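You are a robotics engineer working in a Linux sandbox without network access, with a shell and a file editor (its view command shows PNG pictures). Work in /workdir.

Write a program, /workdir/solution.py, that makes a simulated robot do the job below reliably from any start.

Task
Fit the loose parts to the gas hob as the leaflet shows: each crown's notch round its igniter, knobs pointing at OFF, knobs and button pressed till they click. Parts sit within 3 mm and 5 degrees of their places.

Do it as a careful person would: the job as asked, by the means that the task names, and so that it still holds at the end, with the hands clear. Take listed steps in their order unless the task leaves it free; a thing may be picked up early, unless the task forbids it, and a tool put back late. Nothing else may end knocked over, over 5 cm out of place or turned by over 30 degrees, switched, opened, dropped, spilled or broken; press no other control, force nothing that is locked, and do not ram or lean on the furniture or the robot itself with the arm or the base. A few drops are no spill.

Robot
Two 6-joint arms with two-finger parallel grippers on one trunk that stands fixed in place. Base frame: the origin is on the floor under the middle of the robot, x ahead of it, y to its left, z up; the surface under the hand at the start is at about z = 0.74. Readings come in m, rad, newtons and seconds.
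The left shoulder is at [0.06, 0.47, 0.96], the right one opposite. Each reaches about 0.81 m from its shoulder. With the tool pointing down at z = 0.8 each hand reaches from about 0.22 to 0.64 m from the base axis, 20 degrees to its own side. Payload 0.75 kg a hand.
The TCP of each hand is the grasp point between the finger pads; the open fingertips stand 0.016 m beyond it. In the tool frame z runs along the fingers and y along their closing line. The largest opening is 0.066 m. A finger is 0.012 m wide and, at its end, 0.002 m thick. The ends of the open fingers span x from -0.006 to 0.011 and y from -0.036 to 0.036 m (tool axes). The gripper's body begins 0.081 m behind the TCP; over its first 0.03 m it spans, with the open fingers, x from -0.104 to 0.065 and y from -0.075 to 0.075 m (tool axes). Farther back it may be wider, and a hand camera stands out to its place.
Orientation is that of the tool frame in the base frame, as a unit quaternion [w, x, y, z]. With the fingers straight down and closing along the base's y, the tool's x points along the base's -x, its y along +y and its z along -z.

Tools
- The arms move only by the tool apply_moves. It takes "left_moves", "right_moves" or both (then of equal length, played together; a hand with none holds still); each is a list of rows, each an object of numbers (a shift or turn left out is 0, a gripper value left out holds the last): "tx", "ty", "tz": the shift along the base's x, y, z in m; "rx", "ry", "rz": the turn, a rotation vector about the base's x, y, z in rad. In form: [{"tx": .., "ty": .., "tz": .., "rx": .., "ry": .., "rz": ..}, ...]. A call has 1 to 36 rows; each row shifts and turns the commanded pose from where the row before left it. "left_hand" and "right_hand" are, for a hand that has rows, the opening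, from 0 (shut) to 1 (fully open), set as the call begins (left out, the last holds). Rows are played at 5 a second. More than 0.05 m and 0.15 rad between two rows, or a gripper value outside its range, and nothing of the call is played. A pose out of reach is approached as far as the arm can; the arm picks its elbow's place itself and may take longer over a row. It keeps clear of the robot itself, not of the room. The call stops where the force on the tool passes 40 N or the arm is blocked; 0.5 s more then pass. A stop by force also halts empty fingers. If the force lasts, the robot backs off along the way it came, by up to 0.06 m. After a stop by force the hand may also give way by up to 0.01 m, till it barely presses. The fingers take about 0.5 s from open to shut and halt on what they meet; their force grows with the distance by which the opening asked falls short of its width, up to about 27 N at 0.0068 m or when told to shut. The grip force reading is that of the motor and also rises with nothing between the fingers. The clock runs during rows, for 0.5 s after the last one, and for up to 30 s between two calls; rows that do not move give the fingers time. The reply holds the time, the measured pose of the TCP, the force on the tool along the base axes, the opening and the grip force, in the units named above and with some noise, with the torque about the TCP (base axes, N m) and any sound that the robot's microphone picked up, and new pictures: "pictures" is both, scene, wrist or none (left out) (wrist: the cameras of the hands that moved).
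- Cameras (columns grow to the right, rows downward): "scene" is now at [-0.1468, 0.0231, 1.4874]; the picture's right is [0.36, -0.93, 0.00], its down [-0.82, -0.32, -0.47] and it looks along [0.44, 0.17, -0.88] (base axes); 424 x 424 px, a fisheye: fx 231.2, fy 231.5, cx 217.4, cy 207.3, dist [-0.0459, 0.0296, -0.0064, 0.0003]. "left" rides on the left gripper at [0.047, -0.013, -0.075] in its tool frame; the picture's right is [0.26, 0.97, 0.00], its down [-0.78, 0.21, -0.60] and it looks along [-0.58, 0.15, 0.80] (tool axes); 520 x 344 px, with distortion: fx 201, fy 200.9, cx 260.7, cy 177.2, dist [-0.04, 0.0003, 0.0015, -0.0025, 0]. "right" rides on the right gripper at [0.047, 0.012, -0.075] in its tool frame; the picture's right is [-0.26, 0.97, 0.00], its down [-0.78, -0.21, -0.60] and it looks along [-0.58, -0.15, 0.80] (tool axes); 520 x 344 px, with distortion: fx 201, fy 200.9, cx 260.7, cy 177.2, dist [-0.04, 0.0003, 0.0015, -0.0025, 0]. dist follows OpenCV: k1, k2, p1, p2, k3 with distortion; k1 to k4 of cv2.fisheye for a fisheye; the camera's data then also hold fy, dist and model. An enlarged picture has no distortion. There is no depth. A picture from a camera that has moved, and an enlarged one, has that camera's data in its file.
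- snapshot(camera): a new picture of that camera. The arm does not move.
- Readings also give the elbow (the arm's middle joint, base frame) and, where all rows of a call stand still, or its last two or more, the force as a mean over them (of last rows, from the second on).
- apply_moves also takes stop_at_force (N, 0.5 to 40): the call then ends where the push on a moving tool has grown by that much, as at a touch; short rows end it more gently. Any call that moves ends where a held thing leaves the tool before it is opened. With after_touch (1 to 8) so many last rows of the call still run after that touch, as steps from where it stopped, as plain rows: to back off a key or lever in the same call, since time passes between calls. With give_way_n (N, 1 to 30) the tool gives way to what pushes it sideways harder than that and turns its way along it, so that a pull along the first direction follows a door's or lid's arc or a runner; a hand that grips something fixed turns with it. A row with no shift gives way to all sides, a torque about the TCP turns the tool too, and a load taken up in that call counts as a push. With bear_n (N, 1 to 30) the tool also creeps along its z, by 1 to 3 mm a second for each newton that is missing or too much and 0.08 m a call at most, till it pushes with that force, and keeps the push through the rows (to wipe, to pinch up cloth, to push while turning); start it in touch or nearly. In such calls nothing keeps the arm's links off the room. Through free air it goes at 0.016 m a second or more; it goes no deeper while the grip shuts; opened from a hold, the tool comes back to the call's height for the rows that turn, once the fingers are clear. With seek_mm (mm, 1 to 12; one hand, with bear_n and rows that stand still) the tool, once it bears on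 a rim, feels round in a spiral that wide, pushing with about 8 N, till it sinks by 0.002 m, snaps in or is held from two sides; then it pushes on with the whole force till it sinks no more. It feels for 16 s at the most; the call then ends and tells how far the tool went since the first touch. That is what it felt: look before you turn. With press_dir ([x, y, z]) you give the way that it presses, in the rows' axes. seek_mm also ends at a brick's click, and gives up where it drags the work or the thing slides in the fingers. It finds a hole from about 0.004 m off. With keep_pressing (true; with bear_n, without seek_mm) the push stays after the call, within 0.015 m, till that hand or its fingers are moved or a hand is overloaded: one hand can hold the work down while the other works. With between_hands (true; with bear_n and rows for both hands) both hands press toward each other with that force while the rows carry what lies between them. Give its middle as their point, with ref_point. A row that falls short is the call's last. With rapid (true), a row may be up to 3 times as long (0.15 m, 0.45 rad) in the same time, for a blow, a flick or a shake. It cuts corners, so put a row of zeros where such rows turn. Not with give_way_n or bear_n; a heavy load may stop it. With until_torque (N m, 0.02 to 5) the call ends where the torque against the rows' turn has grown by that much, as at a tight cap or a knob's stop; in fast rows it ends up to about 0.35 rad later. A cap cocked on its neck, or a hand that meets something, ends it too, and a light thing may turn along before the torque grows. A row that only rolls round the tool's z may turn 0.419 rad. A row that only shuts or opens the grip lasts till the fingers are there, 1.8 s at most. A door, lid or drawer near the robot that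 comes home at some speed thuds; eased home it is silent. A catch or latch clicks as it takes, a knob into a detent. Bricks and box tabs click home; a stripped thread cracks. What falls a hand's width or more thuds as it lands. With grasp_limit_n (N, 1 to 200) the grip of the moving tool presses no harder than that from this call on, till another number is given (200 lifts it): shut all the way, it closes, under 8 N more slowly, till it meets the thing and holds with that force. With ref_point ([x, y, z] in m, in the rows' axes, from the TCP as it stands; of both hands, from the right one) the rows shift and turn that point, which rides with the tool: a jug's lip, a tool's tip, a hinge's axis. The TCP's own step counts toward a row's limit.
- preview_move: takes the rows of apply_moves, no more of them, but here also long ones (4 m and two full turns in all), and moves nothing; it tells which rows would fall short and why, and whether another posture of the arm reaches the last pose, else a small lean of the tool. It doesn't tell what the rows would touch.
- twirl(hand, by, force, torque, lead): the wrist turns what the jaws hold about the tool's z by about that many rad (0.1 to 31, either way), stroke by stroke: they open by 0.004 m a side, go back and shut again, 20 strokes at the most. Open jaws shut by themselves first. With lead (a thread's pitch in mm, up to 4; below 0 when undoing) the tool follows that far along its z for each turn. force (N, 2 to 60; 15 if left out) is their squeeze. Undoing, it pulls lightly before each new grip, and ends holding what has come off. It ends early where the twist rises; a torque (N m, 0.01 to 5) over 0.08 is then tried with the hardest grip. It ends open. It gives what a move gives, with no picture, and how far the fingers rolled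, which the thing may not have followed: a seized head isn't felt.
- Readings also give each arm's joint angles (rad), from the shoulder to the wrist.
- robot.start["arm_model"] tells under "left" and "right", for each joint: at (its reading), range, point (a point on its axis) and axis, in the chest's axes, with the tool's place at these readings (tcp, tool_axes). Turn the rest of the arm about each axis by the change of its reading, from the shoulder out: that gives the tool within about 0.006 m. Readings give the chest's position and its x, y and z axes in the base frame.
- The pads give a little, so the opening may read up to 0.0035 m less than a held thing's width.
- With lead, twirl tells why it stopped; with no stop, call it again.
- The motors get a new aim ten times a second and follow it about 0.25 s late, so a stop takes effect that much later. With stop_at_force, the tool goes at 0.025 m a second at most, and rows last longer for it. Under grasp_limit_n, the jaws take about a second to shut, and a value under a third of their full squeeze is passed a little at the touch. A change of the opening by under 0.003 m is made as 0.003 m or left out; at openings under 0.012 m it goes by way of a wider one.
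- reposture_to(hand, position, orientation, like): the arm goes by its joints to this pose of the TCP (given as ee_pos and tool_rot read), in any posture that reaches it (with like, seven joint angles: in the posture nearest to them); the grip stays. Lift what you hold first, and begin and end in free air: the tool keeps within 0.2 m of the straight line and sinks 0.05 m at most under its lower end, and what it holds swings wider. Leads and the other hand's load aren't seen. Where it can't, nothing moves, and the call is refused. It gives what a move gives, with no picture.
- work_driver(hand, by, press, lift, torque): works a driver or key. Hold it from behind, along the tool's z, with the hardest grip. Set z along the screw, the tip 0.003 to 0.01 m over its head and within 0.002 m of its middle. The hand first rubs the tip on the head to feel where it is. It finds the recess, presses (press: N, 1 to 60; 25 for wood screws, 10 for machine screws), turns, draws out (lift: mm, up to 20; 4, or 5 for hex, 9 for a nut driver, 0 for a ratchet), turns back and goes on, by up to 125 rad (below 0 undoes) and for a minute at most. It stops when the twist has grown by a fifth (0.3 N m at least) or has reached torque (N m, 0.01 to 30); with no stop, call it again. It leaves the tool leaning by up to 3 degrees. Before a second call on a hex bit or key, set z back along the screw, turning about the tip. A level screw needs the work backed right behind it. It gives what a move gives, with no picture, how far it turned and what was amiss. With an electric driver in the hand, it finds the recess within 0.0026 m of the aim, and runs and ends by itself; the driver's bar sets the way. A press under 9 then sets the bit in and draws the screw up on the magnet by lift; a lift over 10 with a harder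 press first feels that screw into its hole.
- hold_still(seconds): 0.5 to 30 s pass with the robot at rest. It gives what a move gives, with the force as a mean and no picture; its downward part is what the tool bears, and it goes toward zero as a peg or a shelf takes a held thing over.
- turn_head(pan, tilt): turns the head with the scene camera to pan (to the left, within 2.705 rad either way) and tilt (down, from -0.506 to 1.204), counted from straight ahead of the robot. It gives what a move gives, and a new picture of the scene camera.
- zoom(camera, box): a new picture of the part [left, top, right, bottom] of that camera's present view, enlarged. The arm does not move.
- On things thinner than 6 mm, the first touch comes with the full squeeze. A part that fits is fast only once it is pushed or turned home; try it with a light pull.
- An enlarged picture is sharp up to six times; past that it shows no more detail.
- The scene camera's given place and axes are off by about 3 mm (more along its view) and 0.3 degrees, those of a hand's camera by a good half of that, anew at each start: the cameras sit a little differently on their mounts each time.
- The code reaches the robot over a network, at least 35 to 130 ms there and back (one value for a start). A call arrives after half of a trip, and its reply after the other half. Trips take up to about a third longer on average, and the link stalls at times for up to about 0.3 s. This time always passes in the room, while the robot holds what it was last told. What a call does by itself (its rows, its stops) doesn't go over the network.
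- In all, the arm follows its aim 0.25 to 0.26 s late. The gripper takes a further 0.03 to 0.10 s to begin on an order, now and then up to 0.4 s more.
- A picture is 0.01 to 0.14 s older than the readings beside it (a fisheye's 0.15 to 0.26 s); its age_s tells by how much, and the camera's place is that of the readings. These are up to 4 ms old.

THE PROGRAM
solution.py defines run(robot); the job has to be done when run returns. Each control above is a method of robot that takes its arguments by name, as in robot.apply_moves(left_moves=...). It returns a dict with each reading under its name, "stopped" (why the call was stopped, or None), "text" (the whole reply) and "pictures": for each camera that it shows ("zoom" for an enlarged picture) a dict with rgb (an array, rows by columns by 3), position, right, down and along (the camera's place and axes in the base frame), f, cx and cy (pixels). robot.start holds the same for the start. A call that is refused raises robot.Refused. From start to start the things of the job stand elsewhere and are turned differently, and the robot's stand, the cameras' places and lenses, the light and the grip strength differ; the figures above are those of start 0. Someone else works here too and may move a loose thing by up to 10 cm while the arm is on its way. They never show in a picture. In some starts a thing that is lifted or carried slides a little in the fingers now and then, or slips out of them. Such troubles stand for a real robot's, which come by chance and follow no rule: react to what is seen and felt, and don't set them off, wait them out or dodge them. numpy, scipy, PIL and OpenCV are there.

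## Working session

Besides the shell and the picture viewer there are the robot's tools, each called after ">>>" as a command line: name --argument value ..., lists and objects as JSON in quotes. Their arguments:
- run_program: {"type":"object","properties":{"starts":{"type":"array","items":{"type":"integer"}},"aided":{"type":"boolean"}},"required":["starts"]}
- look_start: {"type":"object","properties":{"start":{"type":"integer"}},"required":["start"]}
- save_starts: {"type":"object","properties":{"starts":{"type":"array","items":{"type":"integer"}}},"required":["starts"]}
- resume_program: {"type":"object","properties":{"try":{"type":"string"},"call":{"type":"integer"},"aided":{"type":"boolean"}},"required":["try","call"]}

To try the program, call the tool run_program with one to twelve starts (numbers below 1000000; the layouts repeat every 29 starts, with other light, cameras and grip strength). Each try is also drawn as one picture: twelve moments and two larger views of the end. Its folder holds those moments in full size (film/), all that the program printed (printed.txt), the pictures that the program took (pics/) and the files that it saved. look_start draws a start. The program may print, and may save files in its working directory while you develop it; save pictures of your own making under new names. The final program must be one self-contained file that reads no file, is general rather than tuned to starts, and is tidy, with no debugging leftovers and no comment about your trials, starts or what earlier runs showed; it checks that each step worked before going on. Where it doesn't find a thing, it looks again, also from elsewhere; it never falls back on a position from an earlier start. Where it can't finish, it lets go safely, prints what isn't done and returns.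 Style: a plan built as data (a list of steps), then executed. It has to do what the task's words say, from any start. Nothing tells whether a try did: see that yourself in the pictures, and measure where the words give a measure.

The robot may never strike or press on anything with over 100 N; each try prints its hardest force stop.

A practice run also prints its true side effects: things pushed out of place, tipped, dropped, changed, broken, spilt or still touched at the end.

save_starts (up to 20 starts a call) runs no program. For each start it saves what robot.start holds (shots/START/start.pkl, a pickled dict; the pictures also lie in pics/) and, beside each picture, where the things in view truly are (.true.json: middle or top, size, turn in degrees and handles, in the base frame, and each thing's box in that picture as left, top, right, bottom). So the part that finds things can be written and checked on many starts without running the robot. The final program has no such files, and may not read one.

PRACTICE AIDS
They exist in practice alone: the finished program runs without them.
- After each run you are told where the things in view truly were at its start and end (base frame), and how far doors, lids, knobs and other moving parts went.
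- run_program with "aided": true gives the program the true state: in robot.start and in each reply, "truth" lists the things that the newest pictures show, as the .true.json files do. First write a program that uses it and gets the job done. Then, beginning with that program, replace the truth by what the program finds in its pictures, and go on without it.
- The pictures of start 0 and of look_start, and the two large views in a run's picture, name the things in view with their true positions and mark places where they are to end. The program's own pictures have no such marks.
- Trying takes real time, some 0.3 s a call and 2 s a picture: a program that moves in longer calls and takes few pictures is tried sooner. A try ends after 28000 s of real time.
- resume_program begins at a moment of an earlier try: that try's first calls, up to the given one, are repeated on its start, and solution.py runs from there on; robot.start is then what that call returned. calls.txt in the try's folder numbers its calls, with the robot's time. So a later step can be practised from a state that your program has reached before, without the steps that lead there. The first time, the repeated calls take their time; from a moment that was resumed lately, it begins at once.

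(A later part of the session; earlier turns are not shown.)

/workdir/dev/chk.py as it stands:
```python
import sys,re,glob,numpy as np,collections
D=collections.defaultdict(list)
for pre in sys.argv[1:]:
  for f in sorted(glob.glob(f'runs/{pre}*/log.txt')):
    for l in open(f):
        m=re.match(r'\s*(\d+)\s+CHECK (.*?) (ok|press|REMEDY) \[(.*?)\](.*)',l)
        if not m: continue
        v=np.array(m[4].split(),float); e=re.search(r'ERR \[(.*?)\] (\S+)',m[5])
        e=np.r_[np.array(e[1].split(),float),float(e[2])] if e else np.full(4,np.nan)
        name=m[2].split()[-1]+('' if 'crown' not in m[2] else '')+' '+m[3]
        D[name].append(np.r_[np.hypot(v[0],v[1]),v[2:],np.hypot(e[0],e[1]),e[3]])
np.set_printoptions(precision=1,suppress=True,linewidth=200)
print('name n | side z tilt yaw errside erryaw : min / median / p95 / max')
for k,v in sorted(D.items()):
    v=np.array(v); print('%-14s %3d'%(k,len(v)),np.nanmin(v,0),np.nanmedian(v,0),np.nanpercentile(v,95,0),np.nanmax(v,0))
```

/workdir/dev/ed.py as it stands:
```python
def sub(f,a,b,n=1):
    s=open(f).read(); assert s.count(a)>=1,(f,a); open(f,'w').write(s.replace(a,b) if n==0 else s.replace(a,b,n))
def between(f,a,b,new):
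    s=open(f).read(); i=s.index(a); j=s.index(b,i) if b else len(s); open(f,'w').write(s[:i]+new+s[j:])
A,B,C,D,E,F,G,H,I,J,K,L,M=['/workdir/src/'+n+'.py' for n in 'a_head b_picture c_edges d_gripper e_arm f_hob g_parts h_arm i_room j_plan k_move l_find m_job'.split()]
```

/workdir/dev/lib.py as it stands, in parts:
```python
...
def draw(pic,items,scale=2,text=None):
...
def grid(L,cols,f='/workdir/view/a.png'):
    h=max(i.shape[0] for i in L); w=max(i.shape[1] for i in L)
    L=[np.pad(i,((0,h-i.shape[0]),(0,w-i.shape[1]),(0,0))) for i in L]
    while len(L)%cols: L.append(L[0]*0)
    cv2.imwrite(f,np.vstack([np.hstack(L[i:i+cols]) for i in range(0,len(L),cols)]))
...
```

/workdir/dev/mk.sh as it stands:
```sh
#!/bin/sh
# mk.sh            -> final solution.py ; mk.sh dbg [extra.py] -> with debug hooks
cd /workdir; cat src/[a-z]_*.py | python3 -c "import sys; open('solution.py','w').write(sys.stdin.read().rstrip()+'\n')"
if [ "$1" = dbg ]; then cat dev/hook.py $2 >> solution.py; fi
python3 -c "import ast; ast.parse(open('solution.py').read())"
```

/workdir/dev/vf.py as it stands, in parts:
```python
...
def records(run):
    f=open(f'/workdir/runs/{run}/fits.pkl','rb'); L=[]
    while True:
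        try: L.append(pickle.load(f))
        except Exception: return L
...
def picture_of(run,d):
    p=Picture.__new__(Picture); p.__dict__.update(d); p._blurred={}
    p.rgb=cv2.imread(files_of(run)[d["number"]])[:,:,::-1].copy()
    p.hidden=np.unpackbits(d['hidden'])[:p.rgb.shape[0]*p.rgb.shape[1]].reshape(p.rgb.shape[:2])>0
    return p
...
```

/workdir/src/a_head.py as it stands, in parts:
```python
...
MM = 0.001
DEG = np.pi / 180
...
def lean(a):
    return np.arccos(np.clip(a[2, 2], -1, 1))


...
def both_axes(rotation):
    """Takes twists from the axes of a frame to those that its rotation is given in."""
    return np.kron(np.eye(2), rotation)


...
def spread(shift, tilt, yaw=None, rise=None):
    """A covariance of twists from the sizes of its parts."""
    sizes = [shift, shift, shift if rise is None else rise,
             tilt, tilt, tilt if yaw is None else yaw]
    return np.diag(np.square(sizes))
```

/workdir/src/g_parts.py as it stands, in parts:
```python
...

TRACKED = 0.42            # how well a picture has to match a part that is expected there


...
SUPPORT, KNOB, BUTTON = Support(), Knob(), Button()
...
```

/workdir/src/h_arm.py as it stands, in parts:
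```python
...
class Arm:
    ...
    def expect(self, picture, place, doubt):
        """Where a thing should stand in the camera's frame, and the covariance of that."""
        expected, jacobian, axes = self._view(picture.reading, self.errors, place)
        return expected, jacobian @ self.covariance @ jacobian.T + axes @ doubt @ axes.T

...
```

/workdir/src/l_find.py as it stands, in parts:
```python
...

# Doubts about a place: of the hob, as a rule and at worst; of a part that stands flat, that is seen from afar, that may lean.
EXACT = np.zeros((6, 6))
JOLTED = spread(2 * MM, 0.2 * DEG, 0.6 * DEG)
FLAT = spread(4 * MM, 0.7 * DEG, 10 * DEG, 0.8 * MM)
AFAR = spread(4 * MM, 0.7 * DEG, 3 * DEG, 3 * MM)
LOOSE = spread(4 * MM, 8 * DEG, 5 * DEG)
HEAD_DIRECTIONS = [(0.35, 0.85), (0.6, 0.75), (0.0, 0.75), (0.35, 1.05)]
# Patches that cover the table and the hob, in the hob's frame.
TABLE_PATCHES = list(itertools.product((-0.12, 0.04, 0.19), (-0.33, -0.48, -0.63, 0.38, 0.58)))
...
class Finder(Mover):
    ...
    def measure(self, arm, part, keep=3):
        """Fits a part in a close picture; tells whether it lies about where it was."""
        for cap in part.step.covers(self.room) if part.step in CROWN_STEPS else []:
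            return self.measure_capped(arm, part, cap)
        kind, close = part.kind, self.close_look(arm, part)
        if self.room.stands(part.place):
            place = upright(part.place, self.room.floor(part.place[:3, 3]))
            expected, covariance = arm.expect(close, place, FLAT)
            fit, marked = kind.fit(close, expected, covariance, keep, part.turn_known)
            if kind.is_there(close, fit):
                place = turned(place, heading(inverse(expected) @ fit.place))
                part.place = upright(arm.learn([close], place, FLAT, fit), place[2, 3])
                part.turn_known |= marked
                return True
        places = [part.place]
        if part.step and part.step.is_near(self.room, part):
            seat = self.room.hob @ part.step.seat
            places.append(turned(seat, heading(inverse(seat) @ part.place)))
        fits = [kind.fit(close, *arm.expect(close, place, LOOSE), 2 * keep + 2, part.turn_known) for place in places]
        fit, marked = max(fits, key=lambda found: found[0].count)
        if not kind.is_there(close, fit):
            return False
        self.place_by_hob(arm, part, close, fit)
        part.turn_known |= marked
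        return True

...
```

```bash
cd /workdir && sh dev/lg.sh 020_start23 76 124 "zzz" 170; cat dev/lg.sh
```

```text
 76 steer [-0.3 -0.0 -1.7] dz 0.0 F [-1. -2. 3.]
 77 steer [-0.9 -0.4 -0.3] dz -3.5 F [-2. -1. 4.]
 78 steer [-0.2 0.6 1.5] dz -3.5 F [0. 0. 5.]
 79 steer [0.2 1.6 1.9] dz -3.5 F [-2. -2. 6.]
 80 steer [-0.0 1.3 1.0] dz -3.5 F [-3. -3. 4.]
 81 steer [-0.4 1.7 1.6] dz -3.5 F [-2. -1. 4.]
 82 fit 82 spark button m0.87 n63 [0.0 -0.1 0.1 -0.1 -0.2 0.1] mark 0.00
 83 fit 83 hob m0.88 n134 [-0.2 0.1 -0.3 0.0 0.1 -0.1] 
 83 HELD spark button slid [0.0 -0.0 -0.1 0.2 0.0 -0.2] at [-54.5 -194.6 797.1] yaw 90.1 tilt 0.1 TRUE [-55.0 -195.0 799.0] yaw -72 tilt 1 ERR [0.5 0.4 -1.9] 0.0
 83 INSERTED spark button True [0.5 0.4 -0.1 -0.0 -0.1 0.1]
 84 line [-0.0 0.1 -0.4 -0.2 0.0 -0.0] F [2. 2. 2.] n 1
 85 grip 30.0 -> 29.5 [-0.1 0.1 -0.5 0.0 0.0 0.0]
 86 line [-2.5 -4.0 -4.5 -0.5 0.5 -0.2] F [-0. 0. -8.] n 1
 87 cross right [0.348 0.016 0.854] miss [-1.8 2.8 4.6 -1.9 3.0 -0.1]
 88 fit 88 spark button m0.83 n95 [1.4 0.5 1.3 -0.0 0.5 -0.0] mark 0.00
 88 fit 88 spark button m0.83 n94 [1.9 0.9 1.2 -0.0 0.4 0.0] mark 0.00
 89 fit 89 hob m0.87 n151 [1.7 1.0 1.9 0.1 -0.2 0.0] 
 89 MEASURE spark button True True at [-54.9 -195.1 797.5] yaw 90.1 tilt 0.7 TRUE [-55.0 -195.0 798.0] yaw -73 tilt 0 ERR [0.1 -0.1 -0.5] 0.0
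 89 CHECK spark button press [0.1 -0.1 0.3 0.7 0.0] [-55.0 -195.0 798.0] yaw -73 tilt 0 ERR [0.1 -0.1 -0.5] 0.0
 89 ACT press_home
 89 LEG left spark button from [-54.9 -195.1 4.0 0.4 0.7 90.0] to [-54.9 -195.1 4.0 0.4 0.7 90.0] final cost 0.2 tilt 16 q [ 0.98 0.73 1.33 -0.04 0.77 0.27]
 90 cross right [ 0.27 -0.47 1.08] miss [4.5 4.8 0.7 -0.9 1.3 -0.3]
 91 cross left [0.377 0.013 0.873] miss [-1.0 4.0 -6.9 0.7 0.8 0.0]
 92 fit 92 spark button m0.80 n94 [0.9 -0.3 -0.7 -0.4 -1.1 0.0] mark 0.00
 92 fit 92 spark button m0.80 n94 [0.9 -0.4 -0.5 -0.6 -0.4 0.0] mark 0.00
 93 fit 93 hob m0.85 n78 [0.9 -0.0 0.2 -0.0 0.0 -0.2] 
 93 MEASURE spark button True True at [-54.4 -195.6 796.5] yaw 90.2 tilt 0.7 TRUE [-55.0 -195.0 798.0] yaw -73 tilt 0 ERR [0.6 -0.6 -1.5] 0.0
 96 settle True [-1.6 -1.2 -3.3 0.2 0.1 -0.0] F [ 9. -14. -5.] n 3
 97 fit 97 spark button m0.83 n97 [0.2 0.4 0.3 0.3 -0.1 0.0] mark 0.00
 97 fit 97 spark button m0.83 n97 [0.9 -0.2 -0.5 -0.3 -0.5 0.0] mark 0.00
 98 fit 98 hob m0.86 n65 [0.0 0.4 0.4 -0.0 0.0 -0.0] 
 98 MEASURE spark button True True at [-54.3 -195.5 796.6] yaw 90.2 tilt 0.6 TRUE [-55.0 -195.0 798.0] yaw -73 tilt 0 ERR [0.7 -0.5 -1.4] 0.0
 99 settle True [1.9 0.2 2.5 -0.3 0.1 0.2] F [ 2. -2. 3.] n 1
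 100 grip 0.0 -> 0.0 [0.4 0.7 -0.3 0.2 -0.1 -0.2]
 101 steer [0.8 1.2 -3.0] dz 0.0 F [ 3. -4. 0.]
 102 steer [0.3 1.2 -0.2] dz 0.0 F [ 2. -2. 0.]
 103 steer [-2.3 -0.3 -0.5] dz 0.0 F [ 4. -5. 2.]
 104 steer [-0.4 -0.5 -0.8] dz 0.0 F [ 4. -5. 1.]
 105 steer [0.3 0.1 3.0] dz -3.5 F [ 2. -3. 3.]
 106 steer [0.3 0.2 1.8] dz -3.5 F [ 1. -2. 4.]
 107 steer [0.1 0.7 1.6] dz -3.5 F [-2. 2. 9.]
 108 steer [0.2 0.6 3.1] dz -3.5 F [ 1. -1. 14.]
 109 push 10 [0.1 0.2 0.0 0.2 0.1 -0.5] [-9. 12. 13.]
 110 push 15 [-6.8 8.9 -3.9 1.8 2.2 1.4] [ 3. -4. 22.]
 111 line [-0.9 0.2 0.5 0.2 -0.2 0.0] F [ 2. -2. -7.] n 1
 112 cross left [0.386 0.016 0.867] miss [1.7 -1.8 4.4 0.0 -1.0 0.0]
 113 fit 113 spark button m0.32 n37 [-1.0 3.8 -0.1 -6.0 -2.9 -0.0] mark 0.00
 113 fit 113 spark button m0.38 n44 [-2.9 0.5 0.1 -4.6 -3.4 -0.0] mark 0.00
 113 MEASURE spark button False True at [-54.3 -195.5 796.6] yaw 90.2 tilt 0.6 TRUE [-56.0 -192.0 800.0] yaw -73 tilt 28 ERR [1.7 -3.5 -3.4] 0.0
 114 cross left [ 0.349 -0.009 0.855] miss [-2.1 -1.2 3.6 2.5 2.2 1.0]
 115 fit 115 spark button m0.40 n46 [-1.1 5.4 -0.4 -6.5 -7.4 0.0] mark 0.00
 115 fit 115 spark button m0.36 n40 [-2.3 4.7 2.6 -2.0 -4.1 0.0] mark 0.00
 115 MEASURE spark button False True at [-54.3 -195.5 796.6] yaw 90.2 tilt 0.6 TRUE [-56.0 -192.0 800.0] yaw -73 tilt 28 ERR [1.7 -3.5 -3.4] 0.0
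 116 cross left [0.27 0.47 1.08] miss [-0.5 -1.4 -5.0 0.2 0.6 -0.4]
 117 cross right [0.348 0.015 0.854] miss [-2.2 -4.2 -8.9 -1.2 1.1 -0.0]
 118 fit 118 spark button m0.36 n41 [-3.1 -0.5 0.7 0.5 -0.8 0.0] mark 0.00
 118 fit 118 spark button m0.36 n41 [-2.3 -1.1 0.2 0.2 -1.4 -0.0] mark 0.00
 118 MEASURE spark button False True at [-54.3 -195.5 796.6] yaw 90.2 tilt 0.6 TRUE [-56.0 -192.0 800.0] yaw -73 tilt 28 ERR [1.7 -3.5 -3.4] 0.0
 118 TROUBLE the spark button isn't where it was
 118 ACT find
 120 cross right [ 0.383 -0.033 0.946] miss [2.0 -0.9 -8.8 -1.2 1.9 0.2]
 121 fit 121 spark button m0.61 n70 [1.4 0.1 -0.0 0.0 0.0 0.0] mark 0.00 spot
 121 fit 121 spark button m0.53 n57 [2.6 1.9 -0.1 0.0 0.0 -0.0] mark 0.00 spot
 121 fit 121 toppled spark button OnSide m0.52 n36 [0.9 2.0 0.1 -0.0 -0.0 -89.9] mark 0.00 spot
 121 fit 121 spark button m0.62 n70 [1.6 0.2 -0.5 -0.0 0.0 -0.0] mark 0.00 spot
 121 fit 121 toppled spark button OnSide m0.51 n49 [1.0 -2.3 0.0 0.0 0.0 -89.9] mark 0.00 spot
 122 cross right [ 0.378 -0.018 0.856] miss [2.8 0.1 3.2 0.6 -0.7 -0.2]
 123 fit 123 spark button m0.43 n42 [2.0 -5.1 1.5 4.5 1.4 -0.0] mark 0.00
 124 fit 124 hob m0.86 n127 [0.2 1.6 2.2 0.1 -0.0 -0.2] 
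 124 MEASURE spark button True True at [-55.2 -194.4 792.9] yaw 0.2 tilt 4.4 TRUE [-56.0 -192.0 800.0] yaw -73 tilt 28 ERR [0.8 -2.4 -7.1] 0.0
 124 ADOPT 2 sightings -> [('spark button', '[-55.3 -193.8 -0.6 4.1 1.4 0.1]')]
#!/bin/sh
# lg.sh RUN from to [grep -v pattern]
awk -v a=$2 -v b=$3 '$1>=a && $1<=b' /workdir/runs/$1/log.txt | grep -Ev "${4:-^$}" | sed -E 's/ +/ /g' | cut -c1-${5:-175}
```

```bash
cd /workdir && cat > dev/t35.py <<'EOF'
exec(open('/workdir/dev/vf.py').read().split("if __name__")[0])
run='020_start23'; R=records(run); L=[]
for n in (113,115,118,123,128,130,132):
    M=[r for r in R if r['pics'][0]['number']==n and r['shape']=='spark button']
    if not M: continue
    r=M[0]; p=picture_of(run,r['pics'][0]); out=[]
    axes=both_axes(p.camera[:3,:3].T)
    for t,keep in ((8,8),(15,8),(20,8),(20,16),(25,16)):
        c=r['c']+axes@(spread(4*MM,t*DEG,5*DEG)-LOOSE)@axes.T
        fit,_=BUTTON.fit(p,r['e'],c,keep); out.append('%d/%d m%.2f t%.0f'%(t,keep,fit.matched,lean(p.camera@fit.place)/DEG))
    print(n,out); L.append(draw(p,[(BUTTON.outline,fit.place,(0,255,0))],.7))
grid(L,4)
EOF
python3 dev/t35.py
```

```text
113 ['8/8 m0.32 t7', '15/8 m0.85 t28', '20/8 m0.85 t28', '20/16 m0.85 t28', '25/16 m0.85 t28']
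115 ['8/8 m0.40 t10', '15/8 m0.83 t28', '20/8 m0.83 t28', '20/16 m0.83 t28', '25/16 m0.83 t28']
118 ['8/8 m0.36 t1', '15/8 m0.82 t28', '20/8 m0.62 t34', '20/16 m0.82 t28', '25/16 m0.82 t28']
123 ['8/8 m0.43 t5', '15/8 m0.42 t13', '20/8 m0.42 t16', '20/16 m0.42 t38', '25/16 m0.43 t16']
132 ['8/8 m0.32 t5', '15/8 m0.33 t14', '20/8 m0.36 t21', '20/16 m0.82 t28', '25/16 m0.55 t32']
```

View /workdir/view/a.png

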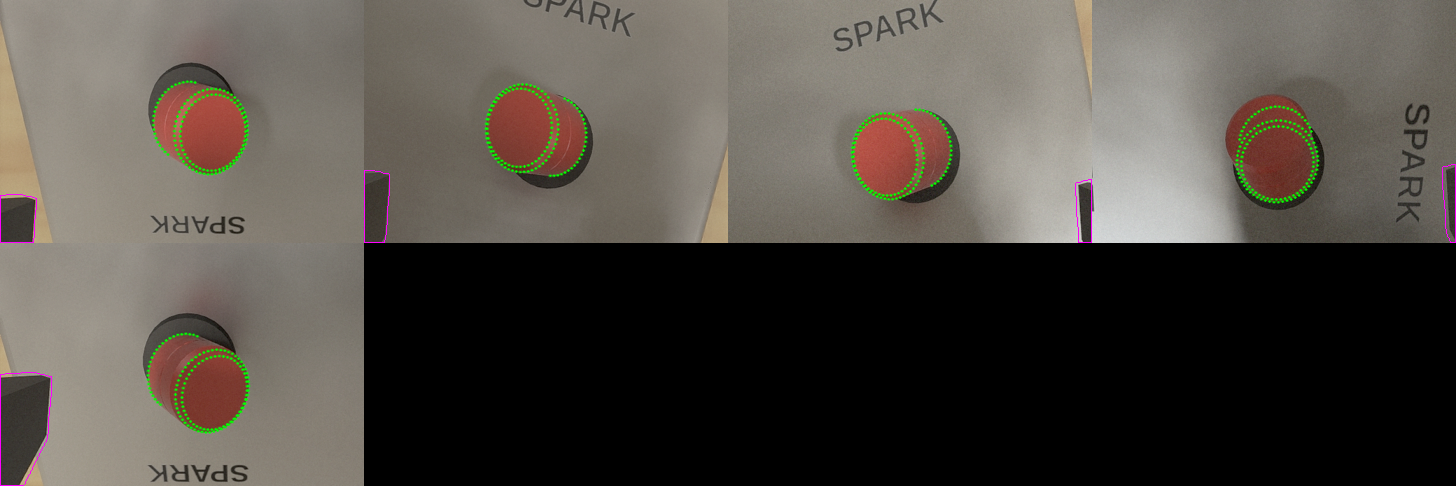

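```bash
cd /workdir && python3 - <<'EOF'
exec(open('dev/ed.py').read())
sub(L,'''# Doubts about a place: of the hob, as a rule and at worst; of a part that stands flat, that is seen from afar, that may lean.
EXACT = np.zeros((6, 6))
JOLTED = spread(2 * MM, 0.2 * DEG, 0.6 * DEG)
''','''# Doubts about the hob's place: as a rule, and at worst.
EXACT = np.zeros((6, 6))
JOLTED = spread(2 * MM, 0.2 * DEG, 0.6 * DEG)
# Doubts about a part that stands flat, that is seen from afar, that may lean a little, or a lot.
''')
sub(L,'''LOOSE = spread(4 * MM, 8 * DEG, 5 * DEG)
''','''LOOSE = spread(4 * MM, 8 * DEG, 5 * DEG)
LEANING = spread(4 * MM, 20 * DEG, 5 * DEG)
''')
sub(L,'''        fit, marked = max(fits, key=lambda found: found[0].count)
''','''        if all(fit.matched < CERTAIN for fit, _ in fits):
            fit, marked = kind.fit(close, *arm.expect(close, part.place, LEANING), 16, part.turn_known)
            fits += [(fit, marked)] if fit.matched > CERTAIN else []
        fit, marked = max(fits, key=lambda found: found[0].count)
''')
sub(G,'''TRACKED = 0.42            # how well a picture has to match a part that is expected there
''','''# How well a picture has to match a part that is expected there, and one that lies in an unlikely way.
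TRACKED, CERTAIN = 0.42, 0.62
''')
EOF
rm -rf src_bak4; cp -r src src_bak4; sh dev/mk.sh dbg
```

```text
(no output)
```

>>> run_program --starts '[26,27,28,29,31,38,40,42,46,51]' --aided true

```text
start 26: the program ran to its end; ended at 1181 s after 904 calls; force stops 0; side effects: none; picture: runs/021_start26/film.png
truly, at the start (base frame, m): medium burner crown middle [0.63, -0.096, 0.751], turned -5.0 degrees; medium burner cap middle [0.625, -0.194, 0.746], turned 177.0 degrees; pan support middle [0.337, 0.64, 0.763], turned -94.0 degrees; medium burner crown middle [0.308, -0.014, 0.751], turned -142.0 degrees; medium burner cap middle [0.485, -0.114, 0.746], turned -58.0 degrees; pan support middle [0.531, 0.709, 0.763], turned 102.0 degrees; small burner crown middle [0.413, -0.006, 0.751], turned -74.0 degrees; small burner cap middle [0.513, 0.006, 0.746], turned 159.0 degrees; pan support middle [0.328, 0.837, 0.763], turned 168.0 degrees; hob knob middle [0.391, -0.22, 0.752], turned -109.0 degrees; hob knob middle [0.353, -0.121, 0.752], turned -27.0 degrees; hob knob middle [0.474, -0.216, 0.752], turned 169.0 degrees; spark button cap middle [0.372, -0.269, 0.748], turned 98.0 degrees; gas hob middle [0.44, 0.3, 0.773], turned -90.0 degrees
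truly, at the end (base frame, m): medium burner crown middle [0.527, 0.164, 0.798], turned -90.0 degrees; medium burner cap middle [0.527, 0.445, 0.81], turned -3.0 degrees; pan support middle [0.527, 0.165, 0.809], turned 90.0 degrees; medium burner crown middle [0.527, 0.445, 0.798], turned -90.0 degrees; medium burner cap middle [0.527, 0.163, 0.81], turned -103.0 degrees; pan support middle [0.527, 0.445, 0.809], turned 0.0 degrees; small burner crown middle [0.351, 0.359, 0.798], turned -89.0 degrees; small burner cap middle [0.351, 0.359, 0.81], turned -66.0 degrees; pan support middle [0.352, 0.36, 0.809], turned 90.0 degrees; hob knob middle [0.302, 0.16, 0.801], turned -90.0 degrees; hob knob middle [0.302, 0.105, 0.801], turned -89.0 degrees; hob knob middle [0.302, 0.215, 0.801], turned -93.0 degrees; spark button cap middle [0.385, 0.105, 0.797], turned 152.0 degrees; gas hob middle [0.44, 0.3, 0.773], turned -90.0 degrees

start 27: the program ran to its end; ended at 1163 s after 882 calls; force stops 0; side effects: none; picture: runs/021_start27/film.png
truly, at the start (base frame, m): medium burner crown middle [0.545, -0.005, 0.751], turned -61.0 degrees; medium burner cap middle [0.606, -0.241, 0.746], turned 91.0 degrees; pan support middle [0.308, 0.674, 0.763], turned -83.0 degrees; medium burner crown middle [0.288, -0.005, 0.751], turned -149.0 degrees; medium burner cap middle [0.475, -0.139, 0.746], turned -135.0 degrees; pan support middle [0.626, 0.655, 0.763], turned -72.0 degrees; small burner crown middle [0.393, 0.005, 0.751], turned -66.0 degrees; small burner cap middle [0.363, -0.123, 0.746], turned -55.0 degrees; pan support middle [0.336, 0.869, 0.763], turned 150.0 degrees; hob knob middle [0.278, -0.162, 0.752], turned 50.0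 degrees; hob knob middle [0.307, -0.228, 0.752], turned -109.0 degrees; hob knob middle [0.524, -0.267, 0.752], turned -63.0 degrees; spark button cap middle [0.638, -0.119, 0.748], turned -40.0 degrees; gas hob middle [0.44, 0.3, 0.773], turned -90.0 degrees
truly, at the end (base frame, m): medium burner crown middle [0.529, 0.164, 0.798], turned -89.0 degrees; medium burner cap middle [0.528, 0.164, 0.81], turned 178.0 degrees; pan support middle [0.529, 0.444, 0.809], turned -180.0 degrees; medium burner crown middle [0.528, 0.445, 0.798], turned -90.0 degrees; medium burner cap middle [0.529, 0.445, 0.81], turned -75.0 degrees; pan support middle [0.528, 0.164, 0.809], turned 180.0 degrees; small burner crown middle [0.353, 0.36, 0.798], turned -91.0 degrees; small burner cap middle [0.353, 0.359, 0.81], turned 5.0 degrees; pan support middle [0.352, 0.359, 0.809], turned 90.0 degrees; hob knob middle [0.302, 0.215, 0.801], turned -89.0 degrees; hob knob middle [0.302, 0.16, 0.801], turned -91.0 degrees; hob knob middle [0.302, 0.105, 0.801], turned -88.0 degrees; spark button cap middle [0.385, 0.105, 0.797], turned -16.0 degrees; gas hob middle [0.44, 0.3, 0.773], turned -90.0 degrees

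start 28: the program ran to its end; ended at 1311 s after 901 calls; force stops 1, the hardest at 40 N; side effects: none; picture: runs/021_start28/film.png
truly, at the start (base frame, m): medium burner crown middle [0.569, 0.002, 0.751], turned -7.0 degrees; medium burner cap middle [0.536, -0.289, 0.746], turned 161.0 degrees; pan support middle [0.316, 0.657, 0.763], turned 91.0 degrees; medium burner crown middle [0.281, -0.045, 0.751], turned -144.0 degrees; medium burner cap middle [0.429, -0.122, 0.746], turned -123.0 degrees; pan support middle [0.601, 0.671, 0.763], turned -109.0 degrees; small burner crown middle [0.429, -0.013, 0.751], turned -74.0 degrees; small burner cap middle [0.439, -0.346, 0.746], turned 17.0 degrees; pan support middle [0.63, 0.872, 0.763], turned 3.0 degrees; hob knob middle [0.322, -0.159, 0.752], turned 100.0 degrees; hob knob middle [0.433, -0.223, 0.752], turned -166.0 degrees; hob knob middle [0.316, -0.25, 0.752], turned -164.0 degrees; spark button cap middle [0.687, -0.217, 0.748], turned 19.0 degrees; gas hob middle [0.44, 0.3, 0.773], turned -90.0 degrees
truly, at the end (base frame, m): medium burner crown middle [0.528, 0.165, 0.798], turned -89.0 degrees; medium burner cap middle [0.527, 0.445, 0.81], turned -154.0 degrees; pan support middle [0.352, 0.359, 0.809], turned 0.0 degrees; medium burner crown middle [0.527, 0.445, 0.798], turned -90.0 degrees; medium burner cap middle [0.527, 0.165, 0.81], turned -93.0 degrees; pan support middle [0.527, 0.446, 0.809], turned -90.0 degrees; small burner crown middle [0.352, 0.36, 0.798], turned -90.0 degrees; small burner cap middle [0.352, 0.361, 0.81], turned -28.0 degrees; pan support middle [0.529, 0.165, 0.809], turned -90.0 degrees; hob knob middle [0.302, 0.16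, 0.801], turned -90.0 degrees; hob knob middle [0.302, 0.105, 0.801], turned -91.0 degrees; hob knob middle [0.302, 0.215, 0.801], turned -90.0 degrees; spark button cap middle [0.385, 0.105, 0.797], turned 63.0 degrees; gas hob middle [0.44, 0.3, 0.773], turned -90.0 degrees

start 29: the program ran to its end; ended at 1237 s after 894 calls; force stops 0; side effects: none; picture: runs/021_start29/film.png
truly, at the start (base frame, m): medium burner crown middle [0.565, -0.045, 0.751], turned -83.0 degrees; medium burner cap middle [0.379, -0.324, 0.746], turned -61.0 degrees; pan support middle [0.342, 0.635, 0.763], turned -93.0 degrees; medium burner crown middle [0.296, -0.009, 0.751], turned -101.0 degrees; medium burner cap middle [0.594, -0.14, 0.746], turned -74.0 degrees; pan support middle [0.513, 0.645, 0.763], turned -98.0 degrees; small burner crown middle [0.455, -0.009, 0.751], turned -142.0 degrees; small burner cap middle [0.358, -0.126, 0.746], turned -170.0 degrees; pan support middle [0.456, 0.842, 0.763], turned 156.0 degrees; hob knob middle [0.274, -0.134, 0.752], turned -26.0 degrees; hob knob middle [0.331, -0.204, 0.752], turned 177.0 degrees; hob knob middle [0.524, -0.334, 0.752], turned 150.0 degrees; spark button cap middle [0.475, -0.154, 0.748], turned 39.0 degrees; gas hob middle [0.44, 0.3, 0.773], turned -90.0 degrees
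truly, at the end (base frame, m): medium burner crown middle [0.528, 0.165, 0.798], turned -90.0 degrees; medium burner cap middle [0.526, 0.444, 0.81], turned 35.0 degrees; pan support middle [0.352, 0.359, 0.809], turned 180.0 degrees; medium burner crown middle [0.527, 0.444, 0.798], turned -91.0 degrees; medium burner cap middle [0.529, 0.165, 0.81], turned 46.0 degrees; pan support middle [0.529, 0.445, 0.809], turned -180.0 degrees; small burner crown middle [0.351, 0.36, 0.798], turned -91.0 degrees; small burner cap middle [0.351, 0.36, 0.81], turned -110.0 degrees; pan support middle [0.528, 0.165, 0.809], turned 89.0 degrees; hob knob middle [0.302, 0.16, 0.801], turned -89.0 degrees; hob knob middle [0.302, 0.215, 0.801], turned -91.0 degrees; hob knob middle [0.302, 0.105, 0.801], turned -90.0 degrees; spark button cap middle [0.385, 0.105, 0.797], turned 69.0 degrees; gas hob middle [0.44, 0.3, 0.773], turned -90.0 degrees

start 31: the program ran to its end; ended at 1223 s after 905 calls; force stops 0; side effects: none; picture: runs/021_start31/film.png
truly, at the start (base frame, m): medium burner crown middle [0.517, 0.073, 0.751], turned 71.0 degrees; medium burner cap middle [0.682, -0.108, 0.746], turned -143.0 degrees; pan support middle [0.345, 0.773, 0.763], turned -96.0 degrees; medium burner crown middle [0.31, 0.054, 0.751], turned -150.0 degrees; medium burner cap middle [0.541, -0.077, 0.746], turned -131.0 degrees; pan support middle [0.582, 0.757, 0.763], turned -71.0 degrees; small burner crown middle [0.408, 0.032, 0.751], turned -92.0 degrees; small burner cap middle [0.422, -0.164, 0.746], turned 1.0 degrees; pan support middle [0.423, 0.948, 0.763], turned 179.0 degrees; hob knob middle [0.278, -0.118, 0.752], turned 172.0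 degrees; hob knob middle [0.423, -0.231, 0.752], turned -169.0 degrees; hob knob middle [0.386, -0.071, 0.752], turned -7.0 degrees; spark button cap middle [0.29, -0.211, 0.748], turned -165.0 degrees; gas hob middle [0.44, 0.4, 0.773], turned -90.0 degrees
truly, at the end (base frame, m): medium burner crown middle [0.527, 0.265, 0.798], turned -90.0 degrees; medium burner cap middle [0.526, 0.265, 0.81], turned -53.0 degrees; pan support middle [0.352, 0.459, 0.809], turned -180.0 degrees; medium burner crown middle [0.527, 0.545, 0.798], turned -90.0 degrees; medium burner cap middle [0.526, 0.544, 0.81], turned -71.0 degrees; pan support middle [0.528, 0.264, 0.809], turned -180.0 degrees; small burner crown middle [0.353, 0.46, 0.798], turned -90.0 degrees; small burner cap middle [0.353, 0.46, 0.81], turned 61.0 degrees; pan support middle [0.528, 0.546, 0.809], turned -180.0 degrees; hob knob middle [0.302, 0.315, 0.801], turned -89.0 degrees; hob knob middle [0.302, 0.26, 0.801], turned -90.0 degrees; hob knob middle [0.302, 0.205, 0.801], turned -88.0 degrees; spark button cap middle [0.385, 0.205, 0.797], turned 45.0 degrees; gas hob middle [0.44, 0.4, 0.773], turned -90.0 degrees

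start 38: the program ran to its end; ended at 1046 s after 796 calls; force stops 0; side effects: none; picture: runs/021_start38/film.png
truly, at the start (base frame, m): medium burner crown middle [0.532, 0.031, 0.751], turned -5.0 degrees; medium burner cap middle [0.286, -0.206, 0.746], turned -32.0 degrees; pan support middle [0.348, 0.725, 0.763], turned -88.0 degrees; medium burner crown middle [0.299, 0.055, 0.751], turned 178.0 degrees; medium burner cap middle [0.549, -0.209, 0.746], turned 112.0 degrees; pan support middle [0.561, 0.704, 0.763], turned -84.0 degrees; small burner crown middle [0.43, 0.023, 0.751], turned -97.0 degrees; small burner cap middle [0.457, -0.066, 0.746], turned -170.0 degrees; pan support middle [0.483, 0.9, 0.763], turned -88.0 degrees; hob knob middle [0.267, -0.041, 0.752], turned -98.0 degrees; hob knob middle [0.326, -0.045, 0.752], turned 94.0 degrees; hob knob middle [0.396, -0.176, 0.752], turned -111.0 degrees; spark button cap middle [0.607, -0.071, 0.748], turned -56.0 degrees; gas hob middle [0.44, 0.35, 0.773], turned -90.0 degrees
truly, at the end (base frame, m): medium burner crown middle [0.528, 0.215, 0.798], turned -90.0 degrees; medium burner cap middle [0.527, 0.215, 0.81], turned 118.0 degrees; pan support middle [0.351, 0.411, 0.809], turned -180.0 degrees; medium burner crown middle [0.527, 0.495, 0.798], turned -90.0 degrees; medium burner cap middle [0.527, 0.494, 0.81], turned 156.0 degrees; pan support middle [0.527, 0.496, 0.809], turned -90.0 degrees; small burner crown middle [0.352, 0.41, 0.798], turned -90.0 degrees; small burner cap middle [0.352, 0.41, 0.81], turned -111.0 degrees; pan support middle [0.527, 0.214, 0.809], turned -180.0 degrees; hob knob middle [0.302, 0.155, 0.801], turned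 -90.0 degrees; hob knob middle [0.302, 0.21, 0.801], turned -89.0 degrees; hob knob middle [0.302, 0.265, 0.801], turned -89.0 degrees; spark button cap middle [0.385, 0.155, 0.797], turned 36.0 degrees; gas hob middle [0.44, 0.35, 0.773], turned -90.0 degrees

start 40: the program ran to its end; ended at 1463 s after 999 calls; force stops 1, the hardest at 40 N; side effects: none; picture: runs/021_start40/film.png
truly, at the start (base frame, m): medium burner crown middle [0.616, 0.102, 0.751], turned 174.0 degrees; medium burner cap middle [0.386, -0.2, 0.746], turned -30.0 degrees; pan support middle [0.362, 0.788, 0.763], turned -110.0 degrees; medium burner crown middle [0.309, 0.034, 0.751], turned -149.0 degrees; medium burner cap middle [0.572, -0.092, 0.746], turned 145.0 degrees; pan support middle [0.684, 0.854, 0.763], turned -159.0 degrees; small burner crown middle [0.423, 0.025, 0.751], turned -121.0 degrees; small burner cap middle [0.469, -0.066, 0.746], turned -129.0 degrees; pan support middle [0.379, 1.002, 0.763], turned 175.0 degrees; hob knob middle [0.285, -0.182, 0.752], turned 105.0 degrees; hob knob middle [0.28, -0.059, 0.752], turned -123.0 degrees; hob knob middle [0.566, -0.204, 0.752], turned 124.0 degrees; gas hob middle [0.44, 0.4, 0.773], turned -90.0 degrees
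truly, at the end (base frame, m): medium burner crown middle [0.528, 0.265, 0.798], turned -90.0 degrees; medium burner cap middle [0.526, 0.545, 0.81], turned -15.0 degrees; pan support middle [0.352, 0.461, 0.809], turned 180.0 degrees; medium burner crown middle [0.527, 0.545, 0.798], turned -90.0 degrees; medium burner cap middle [0.528, 0.265, 0.81], turned -66.0 degrees; pan support middle [0.529, 0.264, 0.809], turned 180.0 degrees; small burner crown middle [0.352, 0.46, 0.798], turned -90.0 degrees; small burner cap middle [0.352, 0.46, 0.81], turned 101.0 degrees; pan support middle [0.529, 0.545, 0.809], turned 90.0 degrees; hob knob middle [0.302, 0.26, 0.801], turned -90.0 degrees; hob knob middle [0.302, 0.205, 0.801], turned -88.0 degrees; hob knob middle [0.302, 0.315, 0.801], turned -91.0 degrees; spark button cap middle [0.385, 0.205, 0.797], turned -136.0 degrees; gas hob middle [0.44, 0.4, 0.773], turned -90.0 degrees

start 42: the program ran to its end; ended at 1279 s after 906 calls; force stops 0; side effects: none; picture: runs/021_start42/film.png
truly, at the start (base frame, m): medium burner crown middle [0.563, -0.024, 0.751], turned 177.0 degrees; medium burner cap middle [0.684, -0.155, 0.746], turned -39.0 degrees; pan support middle [0.38, 0.657, 0.763], turned -84.0 degrees; medium burner crown middle [0.35, -0.017, 0.751], turned -134.0 degrees; medium burner cap middle [0.447, -0.315, 0.746], turned -58.0 degrees; pan support middle [0.57, 0.643, 0.763], turned -78.0 degrees; small burner crown middle [0.468, -0.007, 0.751], turned -103.0 degrees; small burner cap middle [0.359, -0.128, 0.746], turned -14.0 degrees; pan support middle [0.44, 0.853, 0.763], turned -137.0 degrees; hob knob middle [0.308, -0.205, 0.752], turned -171.0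 degrees; hob knob middle [0.427, -0.207, 0.752], turned 39.0 degrees; hob knob middle [0.511, -0.176, 0.752], turned -145.0 degrees; gas hob middle [0.49, 0.3, 0.773], turned -90.0 degrees
truly, at the end (base frame, m): medium burner crown middle [0.577, 0.166, 0.798], turned -90.0 degrees; medium burner cap middle [0.577, 0.166, 0.81], turned -39.0 degrees; pan support middle [0.403, 0.359, 0.809], turned -180.0 degrees; medium burner crown middle [0.578, 0.445, 0.798], turned -90.0 degrees; medium burner cap middle [0.578, 0.445, 0.81], turned -13.0 degrees; pan support middle [0.578, 0.445, 0.809], turned -180.0 degrees; small burner crown middle [0.402, 0.36, 0.798], turned -90.0 degrees; small burner cap middle [0.401, 0.359, 0.81], turned 107.0 degrees; pan support middle [0.579, 0.164, 0.809], turned 90.0 degrees; hob knob middle [0.352, 0.215, 0.801], turned -90.0 degrees; hob knob middle [0.352, 0.105, 0.801], turned -89.0 degrees; hob knob middle [0.352, 0.16, 0.801], turned -91.0 degrees; spark button cap middle [0.435, 0.105, 0.797], turned -14.0 degrees; gas hob middle [0.49, 0.3, 0.773], turned -90.0 degrees

start 46: the program ran to its end; ended at 1375 s after 977 calls; force stops 0; side effects: none; picture: runs/021_start46/film.png
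truly, at the start (base frame, m): medium burner crown middle [0.57, 0.029, 0.751], turned 36.0 degrees; medium burner cap middle [0.535, -0.212, 0.746], turned 51.0 degrees; pan support middle [0.28, 0.705, 0.763], turned -80.0 degrees; medium burner crown middle [0.345, 0.0, 0.751], turned -103.0 degrees; medium burner cap middle [0.558, -0.088, 0.746], turned 120.0 degrees; pan support middle [0.525, 0.714, 0.763], turned -92.0 degrees; small burner crown middle [0.439, 0.015, 0.751], turned -177.0 degrees; small burner cap middle [0.34, -0.288, 0.746], turned 59.0 degrees; pan support middle [0.452, 0.908, 0.763], turned 138.0 degrees; hob knob middle [0.302, -0.219, 0.752], turned -87.0 degrees; hob knob middle [0.391, -0.086, 0.752], turned -8.0 degrees; hob knob middle [0.315, -0.137, 0.752], turned -155.0 degrees; spark button cap middle [0.237, -0.029, 0.748], turned 109.0 degrees; gas hob middle [0.39, 0.35, 0.773], turned -90.0 degrees
truly, at the end (base frame, m): medium burner crown middle [0.477, 0.215, 0.798], turned -90.0 degrees; medium burner cap middle [0.478, 0.494, 0.81], turned 81.0 degrees; pan support middle [0.301, 0.41, 0.809], turned -180.0 degrees; medium burner crown middle [0.477, 0.495, 0.798], turned -90.0 degrees; medium burner cap middle [0.478, 0.215, 0.81], turned -134.0 degrees; pan support middle [0.478, 0.496, 0.809], turned -90.0 degrees; small burner crown middle [0.301, 0.41, 0.798], turned -91.0 degrees; small burner cap middle [0.301, 0.41, 0.81], turned 1.0 degrees; pan support middle [0.479, 0.215, 0.809], turned 90.0 degrees; hob knob middle [0.252, 0.265, 0.801], turned -90.0 degrees; hob knob middle [0.252, 0.21, 0.801], turned -89.0 degrees; hob knob middle [0.252, 0.155, 0.801], turned -89.0 degrees; spark button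 cap middle [0.335, 0.155, 0.797], turned -135.0 degrees; gas hob middle [0.39, 0.35, 0.773], turned -90.0 degrees

start 51: the program ran to its end; ended at 1311 s after 905 calls; force stops 0; side effects: none; picture: runs/021_start51/film.png
truly, at the start (base frame, m): medium burner crown middle [0.604, -0.082, 0.751], turned 178.0 degrees; medium burner cap middle [0.49, -0.367, 0.746], turned -99.0 degrees; pan support middle [0.42, 0.595, 0.763], turned -73.0 degrees; medium burner crown middle [0.337, -0.095, 0.751], turned 124.0 degrees; medium burner cap middle [0.638, -0.179, 0.746], turned -18.0 degrees; pan support middle [0.674, 0.658, 0.763], turned -112.0 degrees; small burner crown middle [0.471, -0.046, 0.751], turned -23.0 degrees; small burner cap middle [0.483, -0.136, 0.746], turned -160.0 degrees; pan support middle [0.462, 0.783, 0.763], turned 176.0 degrees; hob knob middle [0.371, -0.219, 0.752], turned 20.0 degrees; hob knob middle [0.387, -0.35, 0.752], turned -43.0 degrees; hob knob middle [0.542, -0.241, 0.752], turned -8.0 degrees; spark button cap middle [0.313, -0.205, 0.748], turned 105.0 degrees; gas hob middle [0.49, 0.25, 0.773], turned -90.0 degrees
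truly, at the end (base frame, m): medium burner crown middle [0.578, 0.116, 0.798], turned -90.0 degrees; medium burner cap middle [0.578, 0.394, 0.81], turned 55.0 degrees; pan support middle [0.402, 0.31, 0.809], turned 180.0 degrees; medium burner crown middle [0.578, 0.394, 0.798], turned -90.0 degrees; medium burner cap middle [0.577, 0.116, 0.81], turned 116.0 degrees; pan support middle [0.579, 0.114, 0.809], turned -180.0 degrees; small burner crown middle [0.402, 0.309, 0.798], turned -90.0 degrees; small burner cap middle [0.402, 0.31, 0.81], turned -26.0 degrees; pan support middle [0.578, 0.394, 0.809], turned 90.0 degrees; hob knob middle [0.352, 0.11, 0.801], turned -90.0 degrees; hob knob middle [0.352, 0.055, 0.801], turned -90.0 degrees; hob knob middle [0.352, 0.165, 0.801], turned -90.0 degrees; spark button cap middle [0.435, 0.055, 0.797], turned 163.0 degrees; gas hob middle [0.49, 0.25, 0.773], turned -90.0 degrees
```

```bash
cd /workdir && ls runs/021_start26 && for s in 26 27 28 29 31 38 40 42 46 51; do echo "=== $s $(cat runs/021_start$s/printed.txt | head -3)"; grep -E "TROUBLE|STOPPED|REMEDY|ACT (twist|uncover|put_aside)|INSERTED .* False|SEEK|CRASH" runs/021_start$s/log.txt | sed 's/  */ /g; s/(the readings.*//; s/; the commanded.*//; s/apply_moves stopped in//' | grep -v "it sank" | cut -c1-120; done; python3 dev/chk.py 021
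```

```text
calls.txt
film
film.png
fits.pkl
log.txt
pics
printed.txt
solution.py
=== 26 
 66 SEEK [-1.8 2.8 -6.3 1.1 1.1 -0.2] [ 5. -2. -0.]
 171 SEEK [-0.9 1.5 -7.0 0.1 0.1 -0.0] [1. 0. 1.]
 735 CHECK left knob REMEDY [0.4 0.4 -0.1 0.1 -2.1] [-138.0 -85.0 802.0] yaw -2 tilt 0 ERR [0.4 0.4 -1.3] -0.1
 738 CHECK left knob REMEDY [-0.0 0.5 -1.0 0.2 -2.2] [-138.0 -85.0 802.0] yaw -2 tilt 0 ERR [-0.1 0.5 -2.2] -0.2
 738 ACT twist
=== 27 
 317 CHECK rear right crown REMEDY [1.2 -0.5 -0.5 0.2 3.7] [88.0 -134.0 798.0] yaw -176 tilt 0 ERR [-1.2 -0.5 1.1] -0.3
 320 CHECK rear right crown REMEDY [0.8 -0.3 -0.0 0.2 3.8] [88.0 -134.0 798.0] yaw -176 tilt 0 ERR [-0.8 -0.7 1.6] -0.2
 320 ACT twist
=== 28 
 117 CHECK front crown REMEDY [0.6 0.2 0.8 0.2 5.6] [-88.0 60.0 798.0] yaw -175 tilt 0 ERR [-0.6 -0.2 2.4] 0.6
 120 CHECK front crown REMEDY [0.4 0.8 0.4 0.3 5.6] [-88.0 60.0 798.0] yaw -175 tilt 0 ERR [-0.4 -0.8 2.0] 0.6
 120 ACT twist
 249 TROUBLE the small cap isn't where it was
 549 STOPPED  row 5 (left hand): the force on the tool passed its limit at 40 N 
 829 SEEK [-0.5 -0.4 -5.4 0.4 0.1 -0.3] [-4. -8. 2.]
=== 29 
 64 SEEK [-3.6 -1.1 -6.6 -0.3 0.1 -0.1] [ 1. -1. 2.]
=== 31 
 70 INSERTED front crown False [1.0 -0.9 4.2 -6.9 -7.7 0.2]
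 87 SEEK [-2.3 -0.2 -6.8 -0.3 0.6 -0.2] [-1. -1. 1.]
 732 CHECK left knob REMEDY [0.2 0.3 -0.0 0.2 -3.3] [-138.0 -85.0 802.0] yaw -3 tilt 0 ERR [0.1 0.3 -1.2] -0.3
 735 CHECK left knob REMEDY [-0.3 -1.0 -0.5 0.4 -3.6] [-138.0 -85.0 802.0] yaw -3 tilt 0 ERR [-0.4 -1.0 -1.7] -0.6
 735 ACT twist
=== 38 
 36 TROUBLE the small crown isn't where it was
 151 SEEK [2.9 -0.0 -6.7 -0.8 0.0 0.5] [ 3. -1. 1.]
=== 40 
 225 TROUBLE the small cap isn't where it was
 341 CHECK rear right crown REMEDY [0.3 -0.6 -0.2 0.1 -5.6] [89.0 -134.0 798.0] yaw 175 tilt 0 ERR [-1.3 -0.4 1.4] -0.6
 344 CHECK rear right crown REMEDY [0.0 -0.3 0.0 0.3 -5.5] [89.0 -134.0 798.0] yaw 175 tilt 0 ERR [-1.0 -0.7 1.6] -0.5
 344 ACT twist
 371 CHECK rear right crown REMEDY [1.1 -0.5 -0.1 0.1 6.5] [88.0 -135.0 798.0] yaw -173 tilt 0 ERR [-1.1 0.5 1.5] -0.5
 374 CHECK rear right crown REMEDY [0.9 -0.2 -0.1 0.3 6.6] [88.0 -135.0 798.0] yaw -173 tilt 0 ERR [-0.9 0.2 1.5] -0.4
 374 ACT twist
 477 STOPPED  row 7 (left hand): the held thing left the tool
 477 TROUBLE the part slipped out of the fingers
 478 TROUBLE the pan support isn't where it was
 577 STOPPED  row 3 (left hand): the force on the tool passed its limit at 40 N 
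 580 TROUBLE the pan support is stuck
 595 TROUBLE the pan support is stuck
=== 42 
 64 SEEK [1.6 1.0 -0.9 0.2 0.4 3.9] [-9. 3. 11.]
 66 INSERTED front crown False [4.6 -2.0 5.8 -4.0 -4.9 4.2]
 80 SEEK [-0.5 0.5 -6.3 -0.2 -0.5 0.1] [ 5. -1. 2.]
 132 TROUBLE the medium crown lies otherwise than planned for
 134 TROUBLE the medium crown lies otherwise than planned for
 158 TROUBLE the medium crown lies otherwise than planned for
 572 SEEK [-0.5 0.2 -9.6 -0.2 -0.3 0.0] [-0. 1. 1.]
 742 CHECK left knob REMEDY [1.0 1.1 0.2 0.2 -3.9] [-138.0 -85.0 802.0] yaw -4 tilt 0 ERR [0.9 1.1 -1.0] 0.1
 745 CHECK left knob REMEDY [0.1 -0.4 -0.4 0.3 -4.2] [-138.0 -85.0 802.0] yaw -4 tilt 0 ERR [0.1 -0.4 -1.6] -0.2
 745 ACT twist
=== 46 
 68 INSERTED front crown False [0.7 0.8 4.0 7.0 -6.8 -0.2]
 142 TROUBLE the medium crown lies otherwise than planned for
 173 SEEK [-2.6 3.0 -0.5 0.0 0.1 -4.6] [-8. 4. 9.]
 175 INSERTED rear right crown False [-3.2 2.5 5.5 2.1 10.7 -5.5]
 189 INSERTED rear right crown False [-1.1 -0.3 5.0 3.3 10.2 -0.5]
 201 TROUBLE the medium crown doesn't lie in the fingers as it should
 202 ACT put_aside
 261 TROUBLE the small cap isn't where it was
 835 CHECK left knob REMEDY [0.3 0.7 -0.1 0.2 12.8] [-138.0 -85.0 802.0] yaw 13 tilt 0 ERR [0.3 0.7 -1.3] -0.2
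 838 CHECK left knob REMEDY [-0.1 0.0 -0.5 0.6 12.8] [-138.0 -85.0 802.0] yaw 13 tilt 0 ERR [-0.2 -0.0 -1.7] -0.2
 838 ACT twist
=== 51 
 75 TROUBLE the medium crown isn't where it was
 461 STOPPED  row 6 (left hand): the held thing left the tool
 461 TROUBLE the part slipped out of the fingers
 462 TROUBLE the pan support isn't where it was
 567 SEEK [-1.2 -2.5 -9.5 -0.1 0.2 -0.1] [-2. -6. 2.]
 576 CHECK right knob REMEDY [0.3 0.1 0.8 0.2 12.7] [-138.0 -195.0 802.0] yaw 13 tilt 0 ERR [0.3 0.1 -0.4] -0.3
 581 CHECK right knob REMEDY [0.2 -0.4 -1.1 0.5 12.8] [-138.0 -195.0 802.0] yaw 13 tilt 0 ERR [0.1 -0.4 -2.3] -0.2
 581 ACT twist
name n | side z tilt yaw errside erryaw : min / median / p95 / max
button ok       20 [ 0.1 -1.9  0.2  0.   0.1  0. ] [ 0.2 -1.2  0.3  0.   0.2  0. ] [ 0.4 -0.9  0.5  0.   0.4  0. ] [ 0.5 -0.9  0.5  0.   0.4  0. ]
button press    10 [ 0.1 -1.   0.2  0.   0.   0. ] [ 0.2 -0.1  0.3  0.   0.2  0. ] [0.3 0.3 0.5 0.  0.3 0. ] [0.4 0.4 0.5 0.  0.3 0. ]
cap ok          60 [ 0.1 -1.8  0.   0.   0.1  0. ] [ 0.9 -0.9  0.3  0.   0.5  0. ] [ 1.6 -0.6  0.5  0.   1.   0. ] [ 1.8 -0.3  0.6  0.   2.2  0. ]
crown REMEDY     8 [ 0.3 -0.5  0.1 -5.6  0.6 -0.6] [ 0.9 -0.1  0.2  4.7  1.1 -0.3] [1.3 0.7 0.3 6.6 1.3 0.6] [1.3 0.8 0.3 6.6 1.4 0.6]
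crown ok       120 [ 0.  -1.6  0.  -1.6  0.  -1.4] [ 1.  -0.2  0.1  0.   0.7  0. ] [1.8 1.  0.4 0.6 1.1 0.5] [2.1 1.2 1.4 2.  1.5 2. ]
knob REMEDY     10 [ 0.1 -1.1  0.1 -4.2  0.2 -0.6] [ 0.5 -0.2  0.2 -2.2  0.5 -0.2] [ 1.3  0.5  0.6 12.8  1.3  0. ] [ 1.5  0.8  0.6 12.8  1.4  0.1]
knob ok         60 [ 0.1 -2.6  0.  -2.8  0.  -0.7] [ 0.4 -1.1  0.2  0.3  0.4  0. ] [ 1.  -0.4  0.4  1.6  1.   0.4] [ 1.4 -0.1  0.7  1.9  1.4  0.9]
knob press      30 [ 0.  -1.4  0.1 -1.4  0.  -0.4] [0.4 0.1 0.2 0.1 0.4 0.1] [0.9 0.8 0.5 1.  0.9 0.5] [1.4 1.  0.7 1.1 1.4 0.6]
support ok      60 [ 0.4 -0.5  0.  -0.9  0.3 -0.4] [1.3 0.5 0.1 0.  1.2 0. ] [2.2 1.2 0.3 0.3 2.  0.3] [2.5 1.5 0.4 0.4 2.3 0.4]
```

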